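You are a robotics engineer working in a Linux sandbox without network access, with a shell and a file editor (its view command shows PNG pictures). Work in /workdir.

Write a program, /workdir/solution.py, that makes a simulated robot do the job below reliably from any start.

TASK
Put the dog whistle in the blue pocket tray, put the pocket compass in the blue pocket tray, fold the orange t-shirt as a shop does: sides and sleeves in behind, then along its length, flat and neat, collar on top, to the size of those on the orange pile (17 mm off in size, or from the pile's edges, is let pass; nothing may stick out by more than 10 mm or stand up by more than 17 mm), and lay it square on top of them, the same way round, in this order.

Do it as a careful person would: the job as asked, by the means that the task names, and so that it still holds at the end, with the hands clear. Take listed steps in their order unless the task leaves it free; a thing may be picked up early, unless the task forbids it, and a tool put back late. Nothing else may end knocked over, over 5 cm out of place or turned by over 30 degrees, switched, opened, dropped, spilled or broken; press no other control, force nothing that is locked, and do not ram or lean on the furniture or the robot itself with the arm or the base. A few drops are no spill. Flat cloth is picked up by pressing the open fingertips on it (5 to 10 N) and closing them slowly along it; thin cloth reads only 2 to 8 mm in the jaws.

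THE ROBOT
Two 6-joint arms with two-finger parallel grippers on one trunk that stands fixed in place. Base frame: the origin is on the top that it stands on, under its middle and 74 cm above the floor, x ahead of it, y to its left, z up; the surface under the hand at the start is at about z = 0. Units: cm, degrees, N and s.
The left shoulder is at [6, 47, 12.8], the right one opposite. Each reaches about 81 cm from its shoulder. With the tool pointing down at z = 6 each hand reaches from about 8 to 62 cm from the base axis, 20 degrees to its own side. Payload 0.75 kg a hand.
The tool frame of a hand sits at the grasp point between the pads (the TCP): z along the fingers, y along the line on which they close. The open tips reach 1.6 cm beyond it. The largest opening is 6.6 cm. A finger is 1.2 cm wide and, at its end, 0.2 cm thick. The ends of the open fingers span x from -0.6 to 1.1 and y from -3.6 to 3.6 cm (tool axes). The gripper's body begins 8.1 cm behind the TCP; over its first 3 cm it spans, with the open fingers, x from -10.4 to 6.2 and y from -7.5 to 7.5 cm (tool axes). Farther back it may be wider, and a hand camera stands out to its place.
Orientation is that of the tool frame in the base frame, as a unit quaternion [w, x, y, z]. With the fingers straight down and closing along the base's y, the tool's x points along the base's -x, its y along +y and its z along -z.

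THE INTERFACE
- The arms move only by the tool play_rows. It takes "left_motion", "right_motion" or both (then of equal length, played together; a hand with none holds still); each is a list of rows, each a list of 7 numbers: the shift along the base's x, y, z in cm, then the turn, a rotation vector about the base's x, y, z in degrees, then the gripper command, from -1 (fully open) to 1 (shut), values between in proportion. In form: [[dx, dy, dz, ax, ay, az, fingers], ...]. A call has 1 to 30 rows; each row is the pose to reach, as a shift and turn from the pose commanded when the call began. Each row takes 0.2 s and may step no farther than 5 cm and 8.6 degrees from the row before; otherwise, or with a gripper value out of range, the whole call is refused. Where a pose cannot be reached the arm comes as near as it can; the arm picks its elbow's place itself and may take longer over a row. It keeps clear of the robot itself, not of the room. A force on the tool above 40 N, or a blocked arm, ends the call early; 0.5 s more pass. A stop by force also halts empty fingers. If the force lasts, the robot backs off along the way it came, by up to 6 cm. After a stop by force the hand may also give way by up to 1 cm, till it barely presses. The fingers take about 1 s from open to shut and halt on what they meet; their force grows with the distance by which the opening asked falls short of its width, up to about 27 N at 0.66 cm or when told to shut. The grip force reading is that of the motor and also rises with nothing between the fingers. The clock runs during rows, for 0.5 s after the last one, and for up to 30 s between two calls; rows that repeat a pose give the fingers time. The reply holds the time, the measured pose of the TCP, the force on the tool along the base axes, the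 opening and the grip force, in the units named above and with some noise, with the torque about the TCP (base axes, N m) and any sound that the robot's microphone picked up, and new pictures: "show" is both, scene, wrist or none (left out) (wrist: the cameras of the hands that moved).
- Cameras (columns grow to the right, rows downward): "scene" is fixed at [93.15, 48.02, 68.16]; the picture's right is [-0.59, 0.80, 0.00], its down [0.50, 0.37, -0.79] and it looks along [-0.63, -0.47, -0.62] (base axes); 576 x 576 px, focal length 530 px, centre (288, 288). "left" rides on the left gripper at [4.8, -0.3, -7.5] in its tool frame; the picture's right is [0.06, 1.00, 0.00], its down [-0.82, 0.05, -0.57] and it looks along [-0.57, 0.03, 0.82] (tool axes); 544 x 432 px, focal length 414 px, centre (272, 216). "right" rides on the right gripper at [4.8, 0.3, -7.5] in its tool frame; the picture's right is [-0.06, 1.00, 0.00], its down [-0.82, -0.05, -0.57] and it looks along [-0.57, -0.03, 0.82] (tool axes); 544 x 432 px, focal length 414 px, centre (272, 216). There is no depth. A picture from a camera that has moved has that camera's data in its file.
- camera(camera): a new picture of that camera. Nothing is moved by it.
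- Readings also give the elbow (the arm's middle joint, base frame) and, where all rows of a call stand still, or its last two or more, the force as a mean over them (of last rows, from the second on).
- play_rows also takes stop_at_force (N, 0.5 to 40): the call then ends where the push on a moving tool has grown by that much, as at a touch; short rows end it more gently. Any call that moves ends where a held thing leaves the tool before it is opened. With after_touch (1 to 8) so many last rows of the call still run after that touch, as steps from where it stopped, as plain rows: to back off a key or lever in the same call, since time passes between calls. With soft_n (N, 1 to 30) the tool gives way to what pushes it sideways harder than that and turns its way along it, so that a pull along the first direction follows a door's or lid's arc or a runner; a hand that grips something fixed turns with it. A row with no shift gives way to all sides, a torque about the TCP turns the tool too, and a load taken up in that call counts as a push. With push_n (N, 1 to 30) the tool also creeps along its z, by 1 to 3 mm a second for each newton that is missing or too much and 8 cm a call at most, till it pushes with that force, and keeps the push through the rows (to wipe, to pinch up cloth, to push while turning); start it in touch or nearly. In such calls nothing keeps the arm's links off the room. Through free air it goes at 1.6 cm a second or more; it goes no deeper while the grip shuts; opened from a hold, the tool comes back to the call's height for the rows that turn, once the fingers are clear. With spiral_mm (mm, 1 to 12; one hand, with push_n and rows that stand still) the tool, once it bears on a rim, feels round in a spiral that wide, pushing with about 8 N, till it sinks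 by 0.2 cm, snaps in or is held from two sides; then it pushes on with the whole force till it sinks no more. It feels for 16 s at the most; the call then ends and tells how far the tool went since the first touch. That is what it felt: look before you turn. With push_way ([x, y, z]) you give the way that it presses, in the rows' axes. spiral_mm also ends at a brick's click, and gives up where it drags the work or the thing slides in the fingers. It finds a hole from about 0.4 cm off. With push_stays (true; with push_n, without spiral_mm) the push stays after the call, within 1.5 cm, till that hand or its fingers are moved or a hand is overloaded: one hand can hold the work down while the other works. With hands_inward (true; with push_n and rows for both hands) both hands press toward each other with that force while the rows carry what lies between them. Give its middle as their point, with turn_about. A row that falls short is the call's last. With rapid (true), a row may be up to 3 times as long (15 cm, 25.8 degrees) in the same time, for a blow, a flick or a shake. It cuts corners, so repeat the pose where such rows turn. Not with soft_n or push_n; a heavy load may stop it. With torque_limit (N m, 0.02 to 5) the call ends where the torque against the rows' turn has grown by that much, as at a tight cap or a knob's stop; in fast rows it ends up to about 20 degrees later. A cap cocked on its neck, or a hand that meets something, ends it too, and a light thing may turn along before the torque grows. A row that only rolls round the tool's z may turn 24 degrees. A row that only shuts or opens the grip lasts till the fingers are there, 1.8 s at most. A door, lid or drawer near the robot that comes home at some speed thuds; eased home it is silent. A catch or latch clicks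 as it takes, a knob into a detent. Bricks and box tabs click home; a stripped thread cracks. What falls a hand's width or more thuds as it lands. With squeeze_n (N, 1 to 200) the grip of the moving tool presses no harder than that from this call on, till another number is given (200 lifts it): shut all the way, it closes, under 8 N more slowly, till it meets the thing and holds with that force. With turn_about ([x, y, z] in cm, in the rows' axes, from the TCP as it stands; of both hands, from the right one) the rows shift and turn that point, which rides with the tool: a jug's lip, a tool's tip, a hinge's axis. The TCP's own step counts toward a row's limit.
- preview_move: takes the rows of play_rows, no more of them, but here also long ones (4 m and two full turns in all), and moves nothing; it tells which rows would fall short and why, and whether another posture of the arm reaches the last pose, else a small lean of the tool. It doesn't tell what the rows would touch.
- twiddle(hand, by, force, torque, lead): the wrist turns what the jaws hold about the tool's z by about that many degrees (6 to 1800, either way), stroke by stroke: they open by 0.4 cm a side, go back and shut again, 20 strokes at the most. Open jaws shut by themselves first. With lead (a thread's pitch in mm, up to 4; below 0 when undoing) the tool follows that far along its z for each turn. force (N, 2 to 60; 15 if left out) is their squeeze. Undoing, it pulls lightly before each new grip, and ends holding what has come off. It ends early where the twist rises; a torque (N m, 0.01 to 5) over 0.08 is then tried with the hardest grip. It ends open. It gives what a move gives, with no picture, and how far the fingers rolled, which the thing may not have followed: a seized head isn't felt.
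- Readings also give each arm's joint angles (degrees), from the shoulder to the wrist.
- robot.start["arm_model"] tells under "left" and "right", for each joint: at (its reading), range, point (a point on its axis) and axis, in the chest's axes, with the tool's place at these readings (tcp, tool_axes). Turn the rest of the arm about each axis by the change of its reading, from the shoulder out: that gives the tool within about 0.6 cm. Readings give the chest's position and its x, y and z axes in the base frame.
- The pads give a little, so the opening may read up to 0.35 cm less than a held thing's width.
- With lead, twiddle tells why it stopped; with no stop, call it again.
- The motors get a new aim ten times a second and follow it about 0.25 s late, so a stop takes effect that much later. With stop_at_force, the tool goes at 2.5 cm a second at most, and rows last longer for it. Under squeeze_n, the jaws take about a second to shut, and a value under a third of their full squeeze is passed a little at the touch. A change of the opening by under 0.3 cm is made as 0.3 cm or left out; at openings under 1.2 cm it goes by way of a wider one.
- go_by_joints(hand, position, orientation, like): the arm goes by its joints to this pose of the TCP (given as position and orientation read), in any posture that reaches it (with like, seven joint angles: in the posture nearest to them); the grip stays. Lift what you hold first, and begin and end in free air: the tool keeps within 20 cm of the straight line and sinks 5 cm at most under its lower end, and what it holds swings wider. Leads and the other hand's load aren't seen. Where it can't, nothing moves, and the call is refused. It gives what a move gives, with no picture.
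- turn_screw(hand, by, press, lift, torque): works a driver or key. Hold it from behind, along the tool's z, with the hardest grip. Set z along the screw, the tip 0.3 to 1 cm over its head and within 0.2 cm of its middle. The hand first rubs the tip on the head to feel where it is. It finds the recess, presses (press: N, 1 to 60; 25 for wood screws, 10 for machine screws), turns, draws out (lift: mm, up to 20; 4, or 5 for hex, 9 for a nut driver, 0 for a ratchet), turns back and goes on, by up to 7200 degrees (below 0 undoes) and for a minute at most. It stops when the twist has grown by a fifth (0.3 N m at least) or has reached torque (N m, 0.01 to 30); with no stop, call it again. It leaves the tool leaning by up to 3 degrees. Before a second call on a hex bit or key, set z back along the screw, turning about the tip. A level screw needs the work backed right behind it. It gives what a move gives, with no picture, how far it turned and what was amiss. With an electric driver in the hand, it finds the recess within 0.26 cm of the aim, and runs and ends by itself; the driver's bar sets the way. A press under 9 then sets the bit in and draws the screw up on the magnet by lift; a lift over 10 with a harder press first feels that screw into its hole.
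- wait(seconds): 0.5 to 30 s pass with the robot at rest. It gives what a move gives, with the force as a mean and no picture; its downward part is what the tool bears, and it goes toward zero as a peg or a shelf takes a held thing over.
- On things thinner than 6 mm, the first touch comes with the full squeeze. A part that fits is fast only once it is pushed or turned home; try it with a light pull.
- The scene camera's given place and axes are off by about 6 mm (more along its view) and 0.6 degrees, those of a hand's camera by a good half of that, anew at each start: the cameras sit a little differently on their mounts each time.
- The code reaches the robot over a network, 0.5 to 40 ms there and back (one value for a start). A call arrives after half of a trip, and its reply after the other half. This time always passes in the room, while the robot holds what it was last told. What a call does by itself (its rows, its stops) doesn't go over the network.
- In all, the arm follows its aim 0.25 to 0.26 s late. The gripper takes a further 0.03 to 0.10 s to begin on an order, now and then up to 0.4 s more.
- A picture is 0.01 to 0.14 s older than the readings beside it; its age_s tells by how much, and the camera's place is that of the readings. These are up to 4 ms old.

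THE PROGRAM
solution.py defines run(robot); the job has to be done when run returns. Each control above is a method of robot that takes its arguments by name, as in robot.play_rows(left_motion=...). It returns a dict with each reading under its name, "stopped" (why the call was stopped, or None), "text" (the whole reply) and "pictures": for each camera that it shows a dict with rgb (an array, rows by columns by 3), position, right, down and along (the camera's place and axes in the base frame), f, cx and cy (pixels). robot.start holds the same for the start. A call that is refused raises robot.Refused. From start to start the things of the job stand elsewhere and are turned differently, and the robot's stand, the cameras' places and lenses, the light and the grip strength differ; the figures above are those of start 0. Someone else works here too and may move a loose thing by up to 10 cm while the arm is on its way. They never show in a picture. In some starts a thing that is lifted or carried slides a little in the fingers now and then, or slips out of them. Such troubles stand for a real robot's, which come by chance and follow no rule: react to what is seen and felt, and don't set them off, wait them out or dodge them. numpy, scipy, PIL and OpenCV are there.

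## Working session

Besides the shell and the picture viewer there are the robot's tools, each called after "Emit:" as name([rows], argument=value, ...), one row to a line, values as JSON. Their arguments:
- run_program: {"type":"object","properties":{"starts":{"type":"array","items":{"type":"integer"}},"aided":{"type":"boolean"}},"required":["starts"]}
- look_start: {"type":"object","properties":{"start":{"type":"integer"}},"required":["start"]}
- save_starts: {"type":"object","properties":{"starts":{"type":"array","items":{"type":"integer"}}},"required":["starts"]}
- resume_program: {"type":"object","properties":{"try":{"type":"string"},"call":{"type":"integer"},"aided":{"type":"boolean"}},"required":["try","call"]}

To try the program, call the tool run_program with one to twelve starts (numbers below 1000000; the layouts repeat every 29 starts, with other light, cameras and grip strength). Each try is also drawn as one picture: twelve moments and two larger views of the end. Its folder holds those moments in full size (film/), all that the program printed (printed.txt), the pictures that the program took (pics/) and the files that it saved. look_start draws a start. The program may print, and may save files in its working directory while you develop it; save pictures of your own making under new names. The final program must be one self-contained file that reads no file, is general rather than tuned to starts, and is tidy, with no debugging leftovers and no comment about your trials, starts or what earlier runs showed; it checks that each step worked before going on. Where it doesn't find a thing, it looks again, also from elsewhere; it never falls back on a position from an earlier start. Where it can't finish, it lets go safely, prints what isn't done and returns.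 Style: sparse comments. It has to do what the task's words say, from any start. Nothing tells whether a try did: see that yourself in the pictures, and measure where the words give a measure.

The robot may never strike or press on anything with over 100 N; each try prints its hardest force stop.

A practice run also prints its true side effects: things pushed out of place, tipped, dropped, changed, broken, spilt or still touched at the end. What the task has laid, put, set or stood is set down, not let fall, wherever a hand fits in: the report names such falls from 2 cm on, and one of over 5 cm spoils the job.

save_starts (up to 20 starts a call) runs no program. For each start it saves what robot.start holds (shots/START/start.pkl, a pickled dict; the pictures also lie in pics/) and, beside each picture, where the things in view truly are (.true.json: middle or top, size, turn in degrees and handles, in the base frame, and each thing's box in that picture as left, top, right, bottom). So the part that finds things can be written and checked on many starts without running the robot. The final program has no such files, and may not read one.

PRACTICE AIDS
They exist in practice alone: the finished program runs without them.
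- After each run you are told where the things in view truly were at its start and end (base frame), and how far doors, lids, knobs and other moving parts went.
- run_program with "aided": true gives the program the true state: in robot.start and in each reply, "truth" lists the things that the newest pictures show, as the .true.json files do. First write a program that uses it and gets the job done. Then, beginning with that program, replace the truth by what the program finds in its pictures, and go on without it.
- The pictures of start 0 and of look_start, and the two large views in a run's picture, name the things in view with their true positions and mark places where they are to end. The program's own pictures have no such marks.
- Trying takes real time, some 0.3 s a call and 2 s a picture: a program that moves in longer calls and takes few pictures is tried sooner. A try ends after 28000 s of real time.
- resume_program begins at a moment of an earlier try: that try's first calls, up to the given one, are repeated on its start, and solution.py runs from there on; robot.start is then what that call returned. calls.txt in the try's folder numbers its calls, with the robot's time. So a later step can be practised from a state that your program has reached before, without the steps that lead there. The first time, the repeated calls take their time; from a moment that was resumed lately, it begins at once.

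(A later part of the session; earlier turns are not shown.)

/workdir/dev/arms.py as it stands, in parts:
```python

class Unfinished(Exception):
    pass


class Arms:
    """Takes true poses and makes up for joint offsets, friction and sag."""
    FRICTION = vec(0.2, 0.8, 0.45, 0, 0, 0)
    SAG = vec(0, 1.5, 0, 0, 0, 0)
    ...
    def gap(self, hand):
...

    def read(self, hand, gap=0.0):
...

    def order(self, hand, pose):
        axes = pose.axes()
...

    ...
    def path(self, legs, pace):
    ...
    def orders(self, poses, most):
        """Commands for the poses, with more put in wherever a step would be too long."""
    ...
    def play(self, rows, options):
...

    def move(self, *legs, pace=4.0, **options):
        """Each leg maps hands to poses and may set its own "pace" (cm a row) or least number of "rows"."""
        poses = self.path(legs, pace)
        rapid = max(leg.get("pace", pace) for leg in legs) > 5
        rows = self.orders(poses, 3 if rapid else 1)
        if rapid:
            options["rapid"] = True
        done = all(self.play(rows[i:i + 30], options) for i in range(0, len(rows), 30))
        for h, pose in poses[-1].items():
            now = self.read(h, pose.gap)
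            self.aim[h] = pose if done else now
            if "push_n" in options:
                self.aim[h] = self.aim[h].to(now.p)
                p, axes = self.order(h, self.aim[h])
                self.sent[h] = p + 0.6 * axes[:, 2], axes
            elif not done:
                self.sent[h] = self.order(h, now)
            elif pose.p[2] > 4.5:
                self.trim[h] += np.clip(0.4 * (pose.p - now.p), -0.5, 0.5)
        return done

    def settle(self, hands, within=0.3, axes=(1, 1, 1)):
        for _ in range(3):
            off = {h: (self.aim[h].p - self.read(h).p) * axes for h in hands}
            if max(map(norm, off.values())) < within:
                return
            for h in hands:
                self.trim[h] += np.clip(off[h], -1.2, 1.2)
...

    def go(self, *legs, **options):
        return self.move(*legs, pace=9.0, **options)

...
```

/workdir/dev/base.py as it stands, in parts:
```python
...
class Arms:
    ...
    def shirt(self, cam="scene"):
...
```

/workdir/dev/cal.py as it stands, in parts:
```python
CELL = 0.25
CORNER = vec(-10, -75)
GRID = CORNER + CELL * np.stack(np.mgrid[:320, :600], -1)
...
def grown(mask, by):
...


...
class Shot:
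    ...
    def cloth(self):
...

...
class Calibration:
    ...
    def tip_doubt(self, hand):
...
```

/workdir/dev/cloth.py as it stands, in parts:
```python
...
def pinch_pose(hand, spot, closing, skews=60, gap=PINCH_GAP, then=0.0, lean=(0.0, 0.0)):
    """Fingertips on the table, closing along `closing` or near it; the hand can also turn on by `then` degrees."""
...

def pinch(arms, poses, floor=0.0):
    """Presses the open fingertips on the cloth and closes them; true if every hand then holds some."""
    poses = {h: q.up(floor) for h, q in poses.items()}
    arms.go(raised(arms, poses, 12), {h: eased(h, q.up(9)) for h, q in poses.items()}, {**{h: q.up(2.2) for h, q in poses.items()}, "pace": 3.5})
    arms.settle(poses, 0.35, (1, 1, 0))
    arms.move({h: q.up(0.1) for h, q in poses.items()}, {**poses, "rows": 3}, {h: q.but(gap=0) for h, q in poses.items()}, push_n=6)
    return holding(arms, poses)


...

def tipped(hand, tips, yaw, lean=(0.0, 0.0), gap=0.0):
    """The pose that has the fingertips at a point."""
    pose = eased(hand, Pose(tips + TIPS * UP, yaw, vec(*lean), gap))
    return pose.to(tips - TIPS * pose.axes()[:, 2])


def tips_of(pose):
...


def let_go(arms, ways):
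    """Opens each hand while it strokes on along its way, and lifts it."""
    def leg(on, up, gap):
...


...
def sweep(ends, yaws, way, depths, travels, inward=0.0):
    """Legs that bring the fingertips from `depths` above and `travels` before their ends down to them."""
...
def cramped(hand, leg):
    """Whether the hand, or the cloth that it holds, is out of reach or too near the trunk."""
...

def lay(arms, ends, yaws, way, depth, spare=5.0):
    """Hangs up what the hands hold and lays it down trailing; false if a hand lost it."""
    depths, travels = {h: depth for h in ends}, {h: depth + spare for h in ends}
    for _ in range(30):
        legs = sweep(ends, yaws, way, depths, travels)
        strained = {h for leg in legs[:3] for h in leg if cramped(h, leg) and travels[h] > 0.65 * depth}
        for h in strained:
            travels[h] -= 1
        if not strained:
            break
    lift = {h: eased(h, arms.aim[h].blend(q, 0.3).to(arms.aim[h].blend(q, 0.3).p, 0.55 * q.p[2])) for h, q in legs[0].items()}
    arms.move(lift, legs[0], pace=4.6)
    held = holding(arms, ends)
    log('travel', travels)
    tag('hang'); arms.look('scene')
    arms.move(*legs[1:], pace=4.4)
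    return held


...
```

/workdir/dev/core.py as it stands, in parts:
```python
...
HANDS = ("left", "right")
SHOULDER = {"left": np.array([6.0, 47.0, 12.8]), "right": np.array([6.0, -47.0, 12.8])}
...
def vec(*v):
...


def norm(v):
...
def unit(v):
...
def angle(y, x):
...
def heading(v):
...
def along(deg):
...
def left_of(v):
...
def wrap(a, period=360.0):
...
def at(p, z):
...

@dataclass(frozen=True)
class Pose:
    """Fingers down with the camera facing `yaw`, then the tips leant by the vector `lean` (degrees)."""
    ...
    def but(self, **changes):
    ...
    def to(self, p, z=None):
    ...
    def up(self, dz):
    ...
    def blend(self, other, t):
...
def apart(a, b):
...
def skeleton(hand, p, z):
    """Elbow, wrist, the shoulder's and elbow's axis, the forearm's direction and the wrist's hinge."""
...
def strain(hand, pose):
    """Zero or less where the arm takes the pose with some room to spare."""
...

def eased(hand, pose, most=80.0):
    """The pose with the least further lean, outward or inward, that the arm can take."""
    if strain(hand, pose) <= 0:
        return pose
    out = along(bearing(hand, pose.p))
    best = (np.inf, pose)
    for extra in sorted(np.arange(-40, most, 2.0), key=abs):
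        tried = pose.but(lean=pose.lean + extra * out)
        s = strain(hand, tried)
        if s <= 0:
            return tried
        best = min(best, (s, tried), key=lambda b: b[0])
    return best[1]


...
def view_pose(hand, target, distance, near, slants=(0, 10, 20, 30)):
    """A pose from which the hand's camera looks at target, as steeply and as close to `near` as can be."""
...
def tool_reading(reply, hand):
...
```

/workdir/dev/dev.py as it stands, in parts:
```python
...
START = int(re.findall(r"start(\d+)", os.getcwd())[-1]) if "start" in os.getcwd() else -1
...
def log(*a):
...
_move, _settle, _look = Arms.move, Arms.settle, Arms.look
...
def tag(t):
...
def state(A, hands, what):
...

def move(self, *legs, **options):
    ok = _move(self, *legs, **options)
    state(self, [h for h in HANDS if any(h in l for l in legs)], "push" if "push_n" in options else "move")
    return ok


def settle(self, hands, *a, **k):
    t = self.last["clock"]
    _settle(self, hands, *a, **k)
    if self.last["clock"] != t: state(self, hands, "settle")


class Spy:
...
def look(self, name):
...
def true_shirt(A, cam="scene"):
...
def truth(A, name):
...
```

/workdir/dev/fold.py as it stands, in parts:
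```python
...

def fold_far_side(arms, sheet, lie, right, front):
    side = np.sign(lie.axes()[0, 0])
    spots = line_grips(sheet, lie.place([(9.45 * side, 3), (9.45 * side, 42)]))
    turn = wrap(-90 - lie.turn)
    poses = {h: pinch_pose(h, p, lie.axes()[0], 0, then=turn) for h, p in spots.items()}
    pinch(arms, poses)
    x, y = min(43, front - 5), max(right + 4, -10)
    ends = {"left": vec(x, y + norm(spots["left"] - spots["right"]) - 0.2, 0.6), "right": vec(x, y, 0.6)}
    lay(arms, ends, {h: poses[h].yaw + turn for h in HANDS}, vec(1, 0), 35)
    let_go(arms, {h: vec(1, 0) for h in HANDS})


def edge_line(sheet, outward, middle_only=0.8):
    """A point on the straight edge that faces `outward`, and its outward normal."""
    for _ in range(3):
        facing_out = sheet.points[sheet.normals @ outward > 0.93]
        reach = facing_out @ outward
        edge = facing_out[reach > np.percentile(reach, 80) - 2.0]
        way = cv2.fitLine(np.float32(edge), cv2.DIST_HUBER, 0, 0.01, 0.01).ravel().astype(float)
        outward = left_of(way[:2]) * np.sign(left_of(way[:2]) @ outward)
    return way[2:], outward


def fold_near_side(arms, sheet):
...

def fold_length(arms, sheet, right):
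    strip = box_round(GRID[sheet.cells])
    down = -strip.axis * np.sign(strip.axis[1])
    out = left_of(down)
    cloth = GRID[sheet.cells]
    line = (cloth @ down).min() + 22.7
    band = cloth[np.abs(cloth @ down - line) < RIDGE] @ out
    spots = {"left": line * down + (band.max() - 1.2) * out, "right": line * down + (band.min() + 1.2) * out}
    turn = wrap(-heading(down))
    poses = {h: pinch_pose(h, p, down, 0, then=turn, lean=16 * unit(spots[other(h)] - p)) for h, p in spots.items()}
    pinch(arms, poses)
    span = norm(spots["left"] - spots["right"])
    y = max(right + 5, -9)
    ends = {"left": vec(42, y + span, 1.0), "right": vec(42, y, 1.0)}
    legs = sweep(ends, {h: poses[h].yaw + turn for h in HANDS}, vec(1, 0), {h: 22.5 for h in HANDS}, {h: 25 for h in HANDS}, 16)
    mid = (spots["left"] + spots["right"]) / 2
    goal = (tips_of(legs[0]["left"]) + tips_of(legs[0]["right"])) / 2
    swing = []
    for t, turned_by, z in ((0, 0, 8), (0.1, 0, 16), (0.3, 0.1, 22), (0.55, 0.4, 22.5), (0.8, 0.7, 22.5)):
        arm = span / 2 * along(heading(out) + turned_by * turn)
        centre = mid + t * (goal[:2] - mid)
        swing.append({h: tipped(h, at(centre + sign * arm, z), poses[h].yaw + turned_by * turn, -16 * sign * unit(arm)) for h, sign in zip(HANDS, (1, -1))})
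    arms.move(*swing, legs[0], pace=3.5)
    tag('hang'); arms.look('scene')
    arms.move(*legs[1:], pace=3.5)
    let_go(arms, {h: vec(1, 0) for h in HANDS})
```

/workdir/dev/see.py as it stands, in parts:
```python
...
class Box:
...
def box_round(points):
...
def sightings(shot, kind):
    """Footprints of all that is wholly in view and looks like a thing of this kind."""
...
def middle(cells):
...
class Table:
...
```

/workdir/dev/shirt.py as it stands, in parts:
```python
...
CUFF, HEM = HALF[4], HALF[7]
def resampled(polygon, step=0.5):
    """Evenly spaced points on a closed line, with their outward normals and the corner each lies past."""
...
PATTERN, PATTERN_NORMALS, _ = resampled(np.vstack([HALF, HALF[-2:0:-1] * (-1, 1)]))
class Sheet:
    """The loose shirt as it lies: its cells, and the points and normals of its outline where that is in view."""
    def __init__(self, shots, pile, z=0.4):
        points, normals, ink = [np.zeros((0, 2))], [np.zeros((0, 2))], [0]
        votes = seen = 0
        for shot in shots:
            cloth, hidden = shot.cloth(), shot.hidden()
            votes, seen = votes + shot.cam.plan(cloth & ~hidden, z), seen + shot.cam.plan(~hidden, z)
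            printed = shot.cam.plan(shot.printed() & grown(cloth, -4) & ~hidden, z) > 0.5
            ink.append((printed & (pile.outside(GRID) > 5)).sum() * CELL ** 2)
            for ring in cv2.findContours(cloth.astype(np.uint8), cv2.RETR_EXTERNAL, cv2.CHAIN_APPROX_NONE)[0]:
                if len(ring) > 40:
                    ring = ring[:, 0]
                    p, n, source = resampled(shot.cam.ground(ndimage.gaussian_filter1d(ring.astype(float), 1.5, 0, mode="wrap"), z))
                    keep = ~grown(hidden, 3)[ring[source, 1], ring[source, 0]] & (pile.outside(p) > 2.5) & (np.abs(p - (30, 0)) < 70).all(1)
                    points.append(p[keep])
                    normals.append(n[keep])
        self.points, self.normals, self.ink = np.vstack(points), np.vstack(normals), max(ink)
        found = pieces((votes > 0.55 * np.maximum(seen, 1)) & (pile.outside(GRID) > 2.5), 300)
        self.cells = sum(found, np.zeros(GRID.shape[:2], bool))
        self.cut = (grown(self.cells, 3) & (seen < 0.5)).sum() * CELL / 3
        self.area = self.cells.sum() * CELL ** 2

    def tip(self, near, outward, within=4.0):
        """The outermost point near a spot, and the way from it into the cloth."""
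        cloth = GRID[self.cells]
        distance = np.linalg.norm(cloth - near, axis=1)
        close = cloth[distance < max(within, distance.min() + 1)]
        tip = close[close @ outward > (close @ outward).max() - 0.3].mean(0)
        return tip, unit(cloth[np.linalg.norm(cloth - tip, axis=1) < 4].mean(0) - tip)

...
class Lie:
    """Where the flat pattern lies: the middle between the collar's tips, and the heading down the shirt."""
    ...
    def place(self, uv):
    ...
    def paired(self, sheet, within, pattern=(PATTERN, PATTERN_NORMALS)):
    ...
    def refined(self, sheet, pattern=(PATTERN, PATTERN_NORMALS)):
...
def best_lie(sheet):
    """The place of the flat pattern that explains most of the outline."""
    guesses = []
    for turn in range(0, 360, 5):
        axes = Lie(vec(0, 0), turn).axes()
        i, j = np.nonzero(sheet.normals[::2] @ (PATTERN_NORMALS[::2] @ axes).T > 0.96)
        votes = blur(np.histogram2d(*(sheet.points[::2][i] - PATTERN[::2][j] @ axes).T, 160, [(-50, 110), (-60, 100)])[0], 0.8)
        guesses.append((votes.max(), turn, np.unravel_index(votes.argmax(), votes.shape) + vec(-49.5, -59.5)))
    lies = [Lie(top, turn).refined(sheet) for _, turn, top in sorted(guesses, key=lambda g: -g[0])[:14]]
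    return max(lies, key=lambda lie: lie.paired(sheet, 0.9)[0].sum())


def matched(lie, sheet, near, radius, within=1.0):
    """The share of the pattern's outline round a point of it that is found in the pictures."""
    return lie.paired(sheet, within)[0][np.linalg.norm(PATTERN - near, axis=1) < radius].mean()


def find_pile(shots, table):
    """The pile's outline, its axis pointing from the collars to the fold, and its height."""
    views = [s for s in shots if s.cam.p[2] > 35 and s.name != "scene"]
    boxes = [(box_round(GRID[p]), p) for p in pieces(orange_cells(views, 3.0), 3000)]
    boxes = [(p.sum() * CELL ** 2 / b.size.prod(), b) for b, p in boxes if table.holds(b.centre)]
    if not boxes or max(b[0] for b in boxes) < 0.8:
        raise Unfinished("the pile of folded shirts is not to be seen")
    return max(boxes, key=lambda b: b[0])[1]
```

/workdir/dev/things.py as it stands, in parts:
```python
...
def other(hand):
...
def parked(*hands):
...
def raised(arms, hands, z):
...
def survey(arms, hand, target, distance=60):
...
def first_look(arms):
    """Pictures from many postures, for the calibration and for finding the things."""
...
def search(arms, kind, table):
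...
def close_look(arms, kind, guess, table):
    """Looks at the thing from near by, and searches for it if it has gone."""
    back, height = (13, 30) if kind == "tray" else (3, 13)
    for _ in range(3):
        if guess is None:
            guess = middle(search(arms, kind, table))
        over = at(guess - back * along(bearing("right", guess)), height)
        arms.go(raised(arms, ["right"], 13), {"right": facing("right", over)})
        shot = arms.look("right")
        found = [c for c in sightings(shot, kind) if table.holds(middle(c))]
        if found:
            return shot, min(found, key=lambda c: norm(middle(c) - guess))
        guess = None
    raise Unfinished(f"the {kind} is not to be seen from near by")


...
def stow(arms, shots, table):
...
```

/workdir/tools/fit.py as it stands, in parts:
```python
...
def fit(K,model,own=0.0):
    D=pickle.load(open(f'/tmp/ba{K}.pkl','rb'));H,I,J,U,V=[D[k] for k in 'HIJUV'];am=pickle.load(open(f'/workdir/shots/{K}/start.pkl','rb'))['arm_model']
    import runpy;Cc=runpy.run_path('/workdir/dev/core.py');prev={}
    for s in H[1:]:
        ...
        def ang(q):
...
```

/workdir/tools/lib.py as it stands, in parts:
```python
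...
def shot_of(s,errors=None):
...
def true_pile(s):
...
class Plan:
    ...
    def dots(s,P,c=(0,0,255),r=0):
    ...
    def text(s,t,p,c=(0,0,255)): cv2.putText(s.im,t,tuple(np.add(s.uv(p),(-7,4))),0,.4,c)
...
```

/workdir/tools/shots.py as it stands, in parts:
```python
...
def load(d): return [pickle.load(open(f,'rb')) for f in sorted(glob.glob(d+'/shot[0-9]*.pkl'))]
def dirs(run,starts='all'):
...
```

```bash
cd /workdir && python3 - <<'E'
p='dev/core.py';s=open(p).read()
s=s.replace('''def eased(hand''','''def bulk(hand, pose):
    """Balls that cover the hand and the arm, as centres and radii."""
    axes = pose.axes()
    elbow, wrist = (SHOULDER[hand] + p for p in skeleton(hand, pose.p, axes[:, 2])[:2])
    grip = [(0, 0, -3), (-7, 0, -12), (0, -4, -11), (0, 4, -11), (4, 0, -9), (-2, 0, -16)]
    return (np.vstack([pose.p + grip @ axes.T, np.linspace(wrist, elbow, 6), np.linspace(elbow, SHOULDER[hand], 4)]),
            np.r_[4, 4.5, 4.5, 4.5, 3.5, 5, [4] * 10])


def room(poses):
    """The clearance between the two arms."""
    (a, ra), (b, rb) = (bulk(h, poses[h]) for h in HANDS)
    return (np.linalg.norm(a[:, None] - b, axis=-1) - ra[:, None] - rb).min()


def eased(hand''')
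open(p,'w').write(s)

p='dev/arms.py';s=open(p).read()
s=s.replace('''class Unfinished(Exception):
    pass
''','''class Unfinished(Exception):
    """The job can't be carried on."""


class Mishap(Exception):
    """A step has gone wrong and can be tried again."""
''')
a=s.index("    def move(self");b=s.index("    def settle")
s=s[:a]+'''    def move(self, *legs, pace=4.0, **options):
        """Each leg maps hands to poses and may set its own "pace" (cm a row) or least number of "rows"."""
        poses = self.path(legs, pace)
        if min(room({**self.aim, **row}) for row in poses) < min(0.5, room(self.aim) - 0.5):
            raise Mishap("the arms would meet")
        rapid = max(leg.get("pace", pace) for leg in legs) > 5
        rows = self.orders(poses, 3 if rapid else 1)
        if rapid:
            options["rapid"] = True
        done = all(self.play(rows[i:i + 30], options) for i in range(0, len(rows), 30))
        for h, pose in poses[-1].items():
            now = self.read(h, pose.gap if done else self.grip[h])
            self.aim[h] = pose if done else now
            if self.last["stopped"]:
                self.sent[h] = tool_reading(self.last, h)
            elif "push_n" in options:
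                self.aim[h] = self.aim[h].to(now.p)
                p, axes = self.order(h, self.aim[h])
                self.sent[h] = p + 0.6 * axes[:, 2], axes
            elif not done:
                self.sent[h] = self.order(h, now)
            elif pose.p[2] > 4.5:
                self.trim[h] += np.clip(0.4 * (pose.p - now.p), -0.5, 0.5)
        if not done and "stop_at_force" not in options and max(apart(self.aim[h], q) for h, q in poses[-1].items()) > 2.5:
            raise Mishap("an arm was stopped")

'''+s[b:]
s=s.replace("now = self.read(h, pose.gap if done else self.grip[h])","now = self.read(h, pose.gap)")
s=s.replace("        return self.move(*legs, pace=9.0, **options)","        self.move(*legs, pace=9.0, **options)")
s=s.replace("def go(self, *legs, **options):\n        self.move(*legs, pace=9.0, **options)","def go(self, *legs):\n        self.move(*legs, pace=9.0)")
open(p,'w').write(s)

p='dev/things.py';s=open(p).read()
a=s.index("    back, height = (13, 30)");b=s.index("        found = [c for c in sightings(shot, kind)")
s=s[:a]+'''    for _ in range(3):
        if guess is None:
            guess = middle(search(arms, kind, table))
        shot = survey(arms, "right", guess, 38 if kind == "tray" else 27)
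'''+s[b:]
open(p,'w').write(s)

p='dev/shirt.py';s=open(p).read()
a=s.index("    def tip(self");b=s.index("@dataclass(frozen=True)\nclass Lie")
s=s[:a]+'''    def outline(self, scale):
        """Points round the cloth, with the arms that reach `scale` cm along the outline from each and its normals."""
        ring = max(cv2.findContours(self.cells.T.astype(np.uint8), cv2.RETR_EXTERNAL, cv2.CHAIN_APPROX_NONE)[0], key=len)
        points, normals, _ = resampled(CORNER + CELL * ndimage.gaussian_filter1d(ring[:, 0].astype(float), 1.5, 0, mode="wrap"))
        return points, [np.roll(points, k * int(2 * scale), 0) - points for k in (1, -1)], normals

    def corners(self):
        """The outline's corners, each as its tip, the way into the cloth and its angle."""
        points, (a, b), normals = self.outline(3.5)
        opening = np.degrees(np.arccos(np.clip((a * b).sum(1) / (np.linalg.norm(a, axis=1) * np.linalg.norm(b, axis=1) + 1e-9), -1, 1)))
        opening[((a + b) * normals).sum(1) > 0] = 180
        sharp = np.flatnonzero((opening == ndimage.minimum_filter1d(opening, 11, mode="wrap")) & (opening < 130))
        return [(points[k], unit(a[k] + b[k]), opening[k]) for k in sharp if norm(self.gaps - points[k], axis=1).min() > 1.5]

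    def corner(self, near, inward, within):
        """The corner that best fits a place and a way into the cloth, if there is one."""
        fitting = [c for c in self.corners() if norm(c[0] - near) < within and c[1] @ inward > 0.3]
        return min(fitting, key=lambda c: norm(c[0] - near) / within + c[2] / 120 - c[1] @ inward, default=None)

    def lobes(self):
        """What sticks out between two notches of the outline, the narrowest first: its tip and the way into it."""
        points, (a, b), normals = self.outline(2)
        hollow = ((a + b) * normals).sum(1)
        notches = np.flatnonzero((hollow == ndimage.maximum_filter1d(hollow, 9, mode="wrap")) & (hollow > 0.45))
        found = []
        for first, last in zip(notches, np.roll(notches, -1)):
            arc = np.roll(points, -first, 0)[:(last - first - 1) % len(points) + 2]
            height = np.abs((arc - arc[0]) @ left_of(unit(arc[-1] - arc[0])))
            if height.max() > 1.5:
                tip = arc[height.argmax()]
                found.append((len(arc), tip, unit((arc[0] + arc[-1]) / 2 - tip)))
        return [f[1:] for f in sorted(found, key=lambda f: f[0])]


'''+s[b:]
s=s.replace("        self.cut = (grown(self.cells, 3) & (seen < 0.5)).sum() * CELL / 3\n","        self.gaps = np.vstack([GRID[grown(self.cells, 3) & (seen < 0.5)], vec(-99, 0)])\n        self.cut = len(self.gaps) * CELL / 3\n")
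s=s.replace("norm(self.gaps - points[k], axis=1)","np.linalg.norm(self.gaps - points[k], axis=1)")
a=s.index("def matched(");b=s.index("def find_pile")
s=s[:a]+'''def part(near, radius):
    keep = np.linalg.norm(PATTERN - near, axis=1) < radius
    return PATTERN[keep], PATTERN_NORMALS[keep]


def matched(lie, sheet, pattern=(PATTERN, PATTERN_NORMALS), within=0.8):
    """The share of the pattern's outline that is found in the pictures."""
    return float(lie.paired(sheet, within, pattern)[0].mean())


'''+s[b:]
s=s.replace("return max(lies, key=lambda lie: lie.paired(sheet, 0.9)[0].sum())","return max(lies, key=lambda lie: matched(lie, sheet))")
open(p,'w').write(s)

p='dev/cloth.py';s=open(p).read()
a=s.index("def pinch(arms");b=s.index("def tipped")
s=s[:a]+'''def pinch(arms, poses):
    """Presses the open fingertips on the cloth and closes them."""
    if max(strain(h, q) for h, q in poses.items()) > 4:
        raise Mishap("the cloth is out of reach")
    arms.go(raised(arms, poses, 14), {h: eased(h, q.up(11)) for h, q in poses.items()}, {**{h: q.up(2.6) for h, q in poses.items()}, "pace": 3.5})
    arms.settle(poses, 0.35, (1, 1, 0))
    arms.move({h: q.up(0.1) for h, q in poses.items()}, {**poses, "rows": 3}, {h: q.but(gap=0) for h, q in poses.items()}, push_n=6)
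    check_hold(arms, poses)


def check_hold(arms, hands):
    if min(arms.gap(h) for h in hands) < 0.05:
        raise Mishap("a hand has no cloth in it")


'''+s[b:]
a=s.index("def lay(arms")
s=s[:a]+'''def hang(arms, leg):
    lift = {h: eased(h, arms.aim[h].blend(q, 0.3).to(arms.aim[h].blend(q, 0.3).p, 0.55 * q.p[2])) for h, q in leg.items()}
    arms.move(lift, leg, pace=4.6)
    check_hold(arms, leg)


def tauten(arms, most):
    """Draws the left hand away till the cloth is felt; gives the span at which it is just taut."""
    apart_now = tips_of(arms.aim["left"]) - tips_of(arms.aim["right"])
    goal = tips_of(arms.aim["right"]) + most * unit(apart_now)
    arms.move({"left": tipped("left", goal, arms.aim["left"].yaw)}, pace=2, stop_at_force=9)
    check_hold(arms, HANDS)
    span = norm(tips_of(arms.read("left")) - tips_of(arms.read("right")))
    log('taut', round(norm(apart_now), 1), round(span, 1), most, bool(arms.last["stopped"]))
    return max(norm(apart_now), span - (1.0 if arms.last["stopped"] else 0))


def descent(ends, yaws, way, depth, spare=5.0):
    """The sweep for cloth that hangs `depth` deep, cut short for a hand that lacks the room."""
    depths, travels = {h: depth for h in ends}, {h: depth + spare for h in ends}
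    while True:
        legs = sweep(ends, yaws, way, depths, travels)
        short = {h for leg in legs[:3] for h in leg if cramped(h, leg) and travels[h] > 0.65 * depth}
        if not short:
            return legs
        for h in short:
            travels[h] -= 1


def lay(arms, end, line, spans, yaws, way, depth):
    """Hangs the cloth up between the hands, stretches it and lays it down trailing, the right hand ending at `end`."""
    def legs(span):
        return descent({"left": end + at(span * line, 0), "right": end}, yaws, way, depth)

    hang(arms, legs(spans[0])[0])
    span = tauten(arms, spans[1]) if spans[1] > spans[0] + 1 else spans[0]
    tag('hang'); arms.look('scene')
    arms.move(*legs(span)[1:], pace=4.4)
    check_hold(arms, HANDS)


def give_up_hold(arms):
    """Lowers whatever is held to the table's middle and lets it go."""
    held = [h for h in HANDS if arms.aim[h].gap == 0 and arms.gap(h) > 0.05 and arms.aim[h].p[2] > 6]
    for h in HANDS:
        if h not in held:
            arms.move({h: arms.aim[h].but(gap=4)}, raised(arms, [h], 14))
            arms.go(parked(h))
    if held:
        tips = {h: tips_of(arms.aim[h]) for h in held}
        shift = vec(28, 10) - np.mean(list(tips.values()), 0)[:2]
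        for z in (None, 2.5):
            arms.move({h: tipped(h, at(p[:2] + shift, z or p[2]), arms.aim[h].yaw) for h, p in tips.items()})
        let_go(arms, {h: vec(0, 0) for h in held})


@dataclass(frozen=True)
class Site:
    pile: Box
    front: float
    right: float


def free_side(pile, tray):
    """The least y at which cloth lies clear of the pile and the tray."""
    return max(box.point(*(box.size / 2 * (a, b)))[1] for box in (pile, tray) for a in (-1, 1) for b in (-1, 1))


def look_over(arms, site, centre, distance=64):
    """The loose shirt, seen from above and again wherever a finger or the picture's edge cuts it off."""
    shots = []
    for _ in range(3):
        hand = "left" if centre[1] > -2 else "right"
        arms.go(raised(arms, HANDS, 12), {**parked(other(hand)), hand: view_pose(hand, centre, distance, arms.aim[hand])})
        shots.append(arms.look(hand))
        sheet = Sheet(shots, site.pile)
        if sheet.area > 100 and sheet.cut < 1.5:
            break
        centre = np.median(sheet.gaps, 0) if sheet.area > 100 else vec(32, 30 - 20 * len(shots))
        distance = 50
    if sheet.area < 100:
        raise Unfinished("the t-shirt is not to be seen")
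    return sheet


def shake_out(arms, site, end):
    """Trails the shirt from one end, takes the far tip as well and lays it down stretched between the two."""
    tip, inward = end[:2]
    pinch(arms, {"left": pinch_pose("left", tip + 1.2 * inward, inward, gap=4.2)})
    goal = vec(min(34, site.front - 20), 52, 2.5)
    legs = descent({"left": goal}, {"left": arms.aim["left"].yaw}, vec(0, 1), 54, 2)
    hang(arms, legs[0])
    arms.move(*legs[1:], pace=4.4)
    tag('bundle')
    bundle = Sheet([survey(arms, "right", vec(goal[0], 14), 56)], site.pile)
    check_hold(arms, ["left"])
    tips = bundle.corners() if bundle.area > 50 else []
    if not tips:
        raise Mishap("the far tip is not to be seen")
    tip, inward, _ = max(tips, key=lambda c: norm(c[0] - goal[:2]))
    pinch(arms, {"right": pinch_pose("right", tip + 0.5 * inward, inward, gap=4.0)})
    span = min(42, norm(tip - goal[:2]) - 2)
    end = vec(21, max(site.right + 9, -8), 1)
    lay(arms, end, vec(0, 1), (span, 49), {h: arms.aim[h].yaw for h in HANDS}, vec(-1, 0), 32)
    let_go(arms, {"left": vec(0, 1), "right": vec(0, -1)})


def shoulder_lie(sheet, lie, side):
    """The pattern's place as fitted to one shoulder, if that lies flat and free."""
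    lie = lie.refined(sheet, part(vec(11 * side, 3), 19))
    return lie if matched(lie, sheet, part(vec(10 * side, 2.6), 7)) > 0.8 else None


def side_hold(sheet, lie, side):
    """Where to take one side: spot and closing way for each hand, the longest span and the depth of the hang."""
    across, down = lie.axes() * [[side], [1]]
    hem = sheet.corner(lie.place(HEM * (side, 1)), -unit(across + down), 11)
    shoulder = shoulder_lie(sheet, lie, side)
    cuff = sheet.corner(lie.place(CUFF * (side, 1)), -across, 8)
    if hem is None or (shoulder is None and cuff is None):
        return None
    right = (hem[0] + 0.8 * hem[1], hem[1])
    if shoulder is not None:
        return {"left": (shoulder.place((11 * side, 5.0)), across), "right": right}, 38, 37.5, 86
    return {"left": (cuff[0] + cuff[1], cuff[1]), "right": right}, 32, 47, 105


def lay_by_side(arms, site, sheet, lie):
    """Takes the shirt by a shoulder or cuff and the hem's corner below it, and lays it down toward the robot."""
    turn = wrap(-90 - lie.turn)
    for side in sorted((1, -1), key=lambda s: -s * lie.axes()[0] @ vec(1, -0.5)):
        hold = side_hold(sheet, lie, side)
        if hold is None or abs(turn) > 115:
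            continue
        grips, longest, depth, line = hold
        poses = {h: pinch_pose(h, *grips[h], 20 if h == "left" and longest > 35 else 60, 3.5, turn) for h in HANDS}
        span = norm(grips["left"][0] - grips["right"][0])
        if (max(strain(h, q) for h, q in poses.items()) > 3 or room(poses) < 2 or not 22 < span < longest + 3
                or max(q.p[0] for q in poses.values()) > site.front - 1.5):
            continue
        log('side', side, 'depth', depth, 'turn', round(turn))
        pinch(arms, poses)
        lay(arms, vec(15.3, max(site.right + 7, -8), 0.8), along(line), (min(span, longest) - 3.5, longest),
            {h: poses[h].yaw + turn for h in HANDS}, vec(-1, 0), depth)
        let_go(arms, {"left": vec(-1, 0), "right": unit(vec(-1, -1))})
        return True
    return False
'''
open(p,'w').write(s)

p='dev/fold.py';s=open(p).read()
a=s.index("def fold_far_side");b=s.index("def edge_line")
s=s[:a]+'''def far_fold_grips(sheet, lie):
    """The ends of the far fold line and the ways across it, if the shirt lies face up with both ends of it flat."""
    if sheet.ink < 7 or abs(wrap(lie.turn + 90)) > 50:
        return None
    across, down = lie.axes() * [[-1], [1]]
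    shoulder = shoulder_lie(sheet, lie, -1)
    corner = sheet.corner(lie.place(HEM * (-1, 1)), -unit(across + down), 7)
    if shoulder is None or corner is None:
        return None
    pattern = part(vec(-13, 43), 7.5)
    hem = Lie(lie.top + corner[0] - lie.place(HEM * (-1, 1)), lie.turn).refined(sheet, pattern)
    if matched(hem, sheet, pattern) < 0.8:
        return None
    return {"left": (shoulder.place((-9.45, 4.0)), shoulder.axes()[0]), "right": (hem.place((-9.45, 42.0)), hem.axes()[0])}


def fold_far_side(arms, site, grips):
    """Lifted on the fold line and laid down away from the robot, the shirt lies on its own side and sleeve."""
    turn = wrap(90 - heading(grips["left"][0] - grips["right"][0]))
    poses = {h: pinch_pose(h, *grips[h], 0, then=turn) for h in HANDS}
    pinch(arms, poses)
    span = min(38, norm(grips["left"][0] - grips["right"][0])) - 0.5
    lay(arms, vec(min(42, site.front - 5), max(site.right + 4, -10), 0.6), vec(0, 1), (span, 38),
        {h: poses[h].yaw + turn for h in HANDS}, vec(1, 0), 35)
    let_go(arms, {h: vec(1, 0) for h in HANDS})


'''+s[b:]
s=s.replace("def fold_length(arms, sheet, right):","def fold_length(arms, site, sheet):").replace("y = max(right + 5, -9)","y = max(site.right + 5, -9)")
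s=s.replace("vec(42, y + span, 1.0), \"right\": vec(42, y, 1.0)}","vec(x, y + span, 1.0), \"right\": vec(x, y, 1.0)}").replace("    y = max(site.right + 5, -9)","    x, y = min(41, site.front - 5), max(site.right + 5, -9)")
s+='''

def carry_hanging(arms, site, sheet, pile):
    packet = box_round(GRID[sheet.cells])
    axis = packet.axis * np.sign(packet.axis[0])
    point, outward = edge_line(sheet, axis)
    spot = point + ((packet.centre - point) @ left_of(outward)) * left_of(outward) - 1.0 * outward
    turn = wrap(heading(pile.axis) - heading(outward))
    pose = pinch_pose("right", spot, outward, 0, 3.6, turn)
    arms.go(parked("left"))
    pinch(arms, {"right": pose})
    end = at(pile.point(11.45 - 2.2, 0), 4.2 + 1.0)
    legs = sweep({"right": end}, {"right": pose.yaw + turn}, pile.axis, {"right": 4.2 + 22}, {"right": 22})
    arms.move({"right": eased("right", arms.aim["right"].to(at(spot - 6 * outward, 14)))}, {"right": eased("right", arms.aim["right"].to(at(spot - 12 * outward, 28)))}, legs[0], pace=3.5)
    tag('hang'); arms.look('scene')
    arms.move(*legs[1:], pace=3)
    let_go(arms, {"right": pile.axis})


def carry_dragging(arms, site, sheet, pile):
    packet = box_round(GRID[sheet.cells])
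    axis = packet.axis * np.sign(packet.axis[0])
    point, outward = edge_line(sheet, -left_of(axis))
    spot = point + ((packet.centre - point) @ left_of(outward)) * left_of(outward) - 1.0 * outward
    way = -left_of(pile.axis)
    turn = wrap(heading(way) - heading(outward))
    pose = pinch_pose("right", spot, outward, 0, 4.0, turn)
    arms.go(parked("left"))
    pinch(arms, {"right": pose})
    rim, end = pile.point(0, 9.45), pile.point(0, -9.45 + 2.4)
    legs = [{"right": tipped("right", at(p, z), pose.yaw + k * turn)} for p, z, k in (
        (spot, 8, 0), (rim - 2 * way, 11, 0.7), (rim + 6 * way, 11, 1))]
    arms.move(*legs, pace=2.5)
    tag('hang'); arms.look('scene')
    arms.move(*[{"right": tipped("right", at(p, z), pose.yaw + turn)} for p, z in ((end - 4 * way, 9), (end - way, 6.8), (end, 5.6))], pace=2.5)
    let_go(arms, {"right": way})
'''
open(p,'w').write(s)
p='dev/dev.py';s=open(p).read()
s=s.replace('''    ok = _move(self, *legs, **options)
    state(self, [h for h in HANDS if any(h in l for l in legs)], "push" if "push_n" in options else "move")
    return ok
''','''    try:
        _move(self, *legs, **options)
    finally:
        state(self, [h for h in HANDS if any(h in l for l in legs)], "push" if "push_n" in options else "move")
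''')
open(p,'w').write(s)
E
cat > dev/e11.py <<'E'


def flatten(A, site, centre):
    rng, lays = np.random.default_rng(1), 0
    for attempt in range(9):
        tag(f'flat{attempt}')
        sheet = look_over(A, site, centre, 64 if attempt else 46)
        true_shirt(A)
        lie = best_lie(sheet)
        log('* sheet area', sheet.area, 'cut', round(sheet.cut), 'ink', sheet.ink, 'lie', lie.top, round(lie.turn), 'match', round(matched(lie, sheet), 2))
        try:
            grips = far_fold_grips(sheet, lie)
            if grips:
                log('* far fold')
                fold_far_side(A, site, grips)
                return
            centre = vec(32, 15)
            if lays < 4 and matched(lie, sheet) > 0.3 and lay_by_side(A, site, sheet, lie):
                lays += 1
                continue
            lays = 0
            ends = [e for e in (sheet.lobes()[:1] if attempt == 0 else sheet.corners()) if e[0][0] < site.front - 2 and norm(e[0] - SHOULDER['left'][:2]) < 62 and norm(e[0]) > 14]
            end = ends[rng.integers(len(ends))]
            log('* shake', end[0])
            shake_out(A, site, end)
        except Mishap as e:
            log('* MISHAP', e)
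            give_up_hold(A)
    raise Unfinished('not flat')


def trial(robot):
    A = Arms(Spy(robot))
    tag('cal')
    shots = first_look(A)
    log('errors', A.cal.errors, np.round([A.cal.tip_doubt(h) for h in HANDS], 2))
    table = Table(shots)
    pile = find_pile(shots, table)
    pile = replace(pile, axis=pile.axis * np.sign(pile.axis[0]))
    tag('stow')
    tray = stow(A, shots, table)
    site = Site(pile, table.edge, free_side(pile, tray))
    log('*', site)
    flatten(A, site, middle(Sheet([s for s in shots if s.cam.p[2] > 35], pile).cells))
    tag('far')
    sheet = look_over(A, site, vec(28, 14))
    true_shirt(A)
    fold_near_side(A, sheet)
    tag('near')
    sheet = look_over(A, site, vec(33, 14))
    true_shirt(A)
    strip = box_round(GRID[sheet.cells])
    log('* strip', strip, sheet.area)
    if abs(strip.size - (43, 19)).max() > 6:
        return
    fold_length(A, site, sheet)
    tag('packet')
    sheet = look_over(A, site, vec(30, 2), 48)
    true_shirt(A)
    log('* packet', box_round(GRID[sheet.cells]), sheet.area)
    T = sorted(truth(A, 'folded orange t-shirt') + [t for t in A.truth if t['name'].startswith('folded')], key=lambda t: -t['centre'][2])
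    if T:
        pile = Box(vec(*T[0]['centre'][:2]), along(T[0]['yaw'] - 90), vec(22.9, 18.9))
    (carry_hanging, carry_dragging)[START % 2](A, site, sheet, pile)
    tag('piled')
    survey(A, 'right', pile.centre, 45)
    true_shirt(A)
E
tools/build.sh core cal arms see things shirt cloth fold dev e11
cat > /tmp/t14.py <<'E'
exec(open('/workdir/tools/lib.py').read())
ims=[]
for d,rx in [(dirs('009')[0],'heap|laid')]+[(d,'heap|diag|bundle') for d in dirs('010','0,3,13,23')]:
    S=load(d);pile=true_pile([s for s in S if s['cam']=='scene' and s['truth']][-1])
    for s in S:
      if s['cam']!='scene' and re.search(rx,s['tag']):
        t=shot_of(s);h=Sheet([t],pile);P=Plan(t,(0,62),(-18,52),3.7)
        for c in h.corners(): P.dots([c[0]],(0,0,0),2)
        if s['tag']=='heap': P.dots([h.lobes()[0][0]],(0,255,0),3)
        else:
            lie=best_lie(h);P.dots(lie.place(PATTERN[::2]),(0,160,0));P.text(f'{matched(lie,h):.2f}',(58,48))
            for side in(1,-1):
                H=side_hold(h,lie,side)
                if H: P.line([H[0][k][0] for k in HANDS])
            g=far_fold_grips(h,lie)
            if g: P.line([g[k][0] for k in HANDS],(255,0,255))
        ims.append(P.im)
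contact(ims,'/workdir/view/a.png',6)
E
OMP_NUM_THREADS=1 python3 /tmp/t14.py
```

```text
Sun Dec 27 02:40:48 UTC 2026
```

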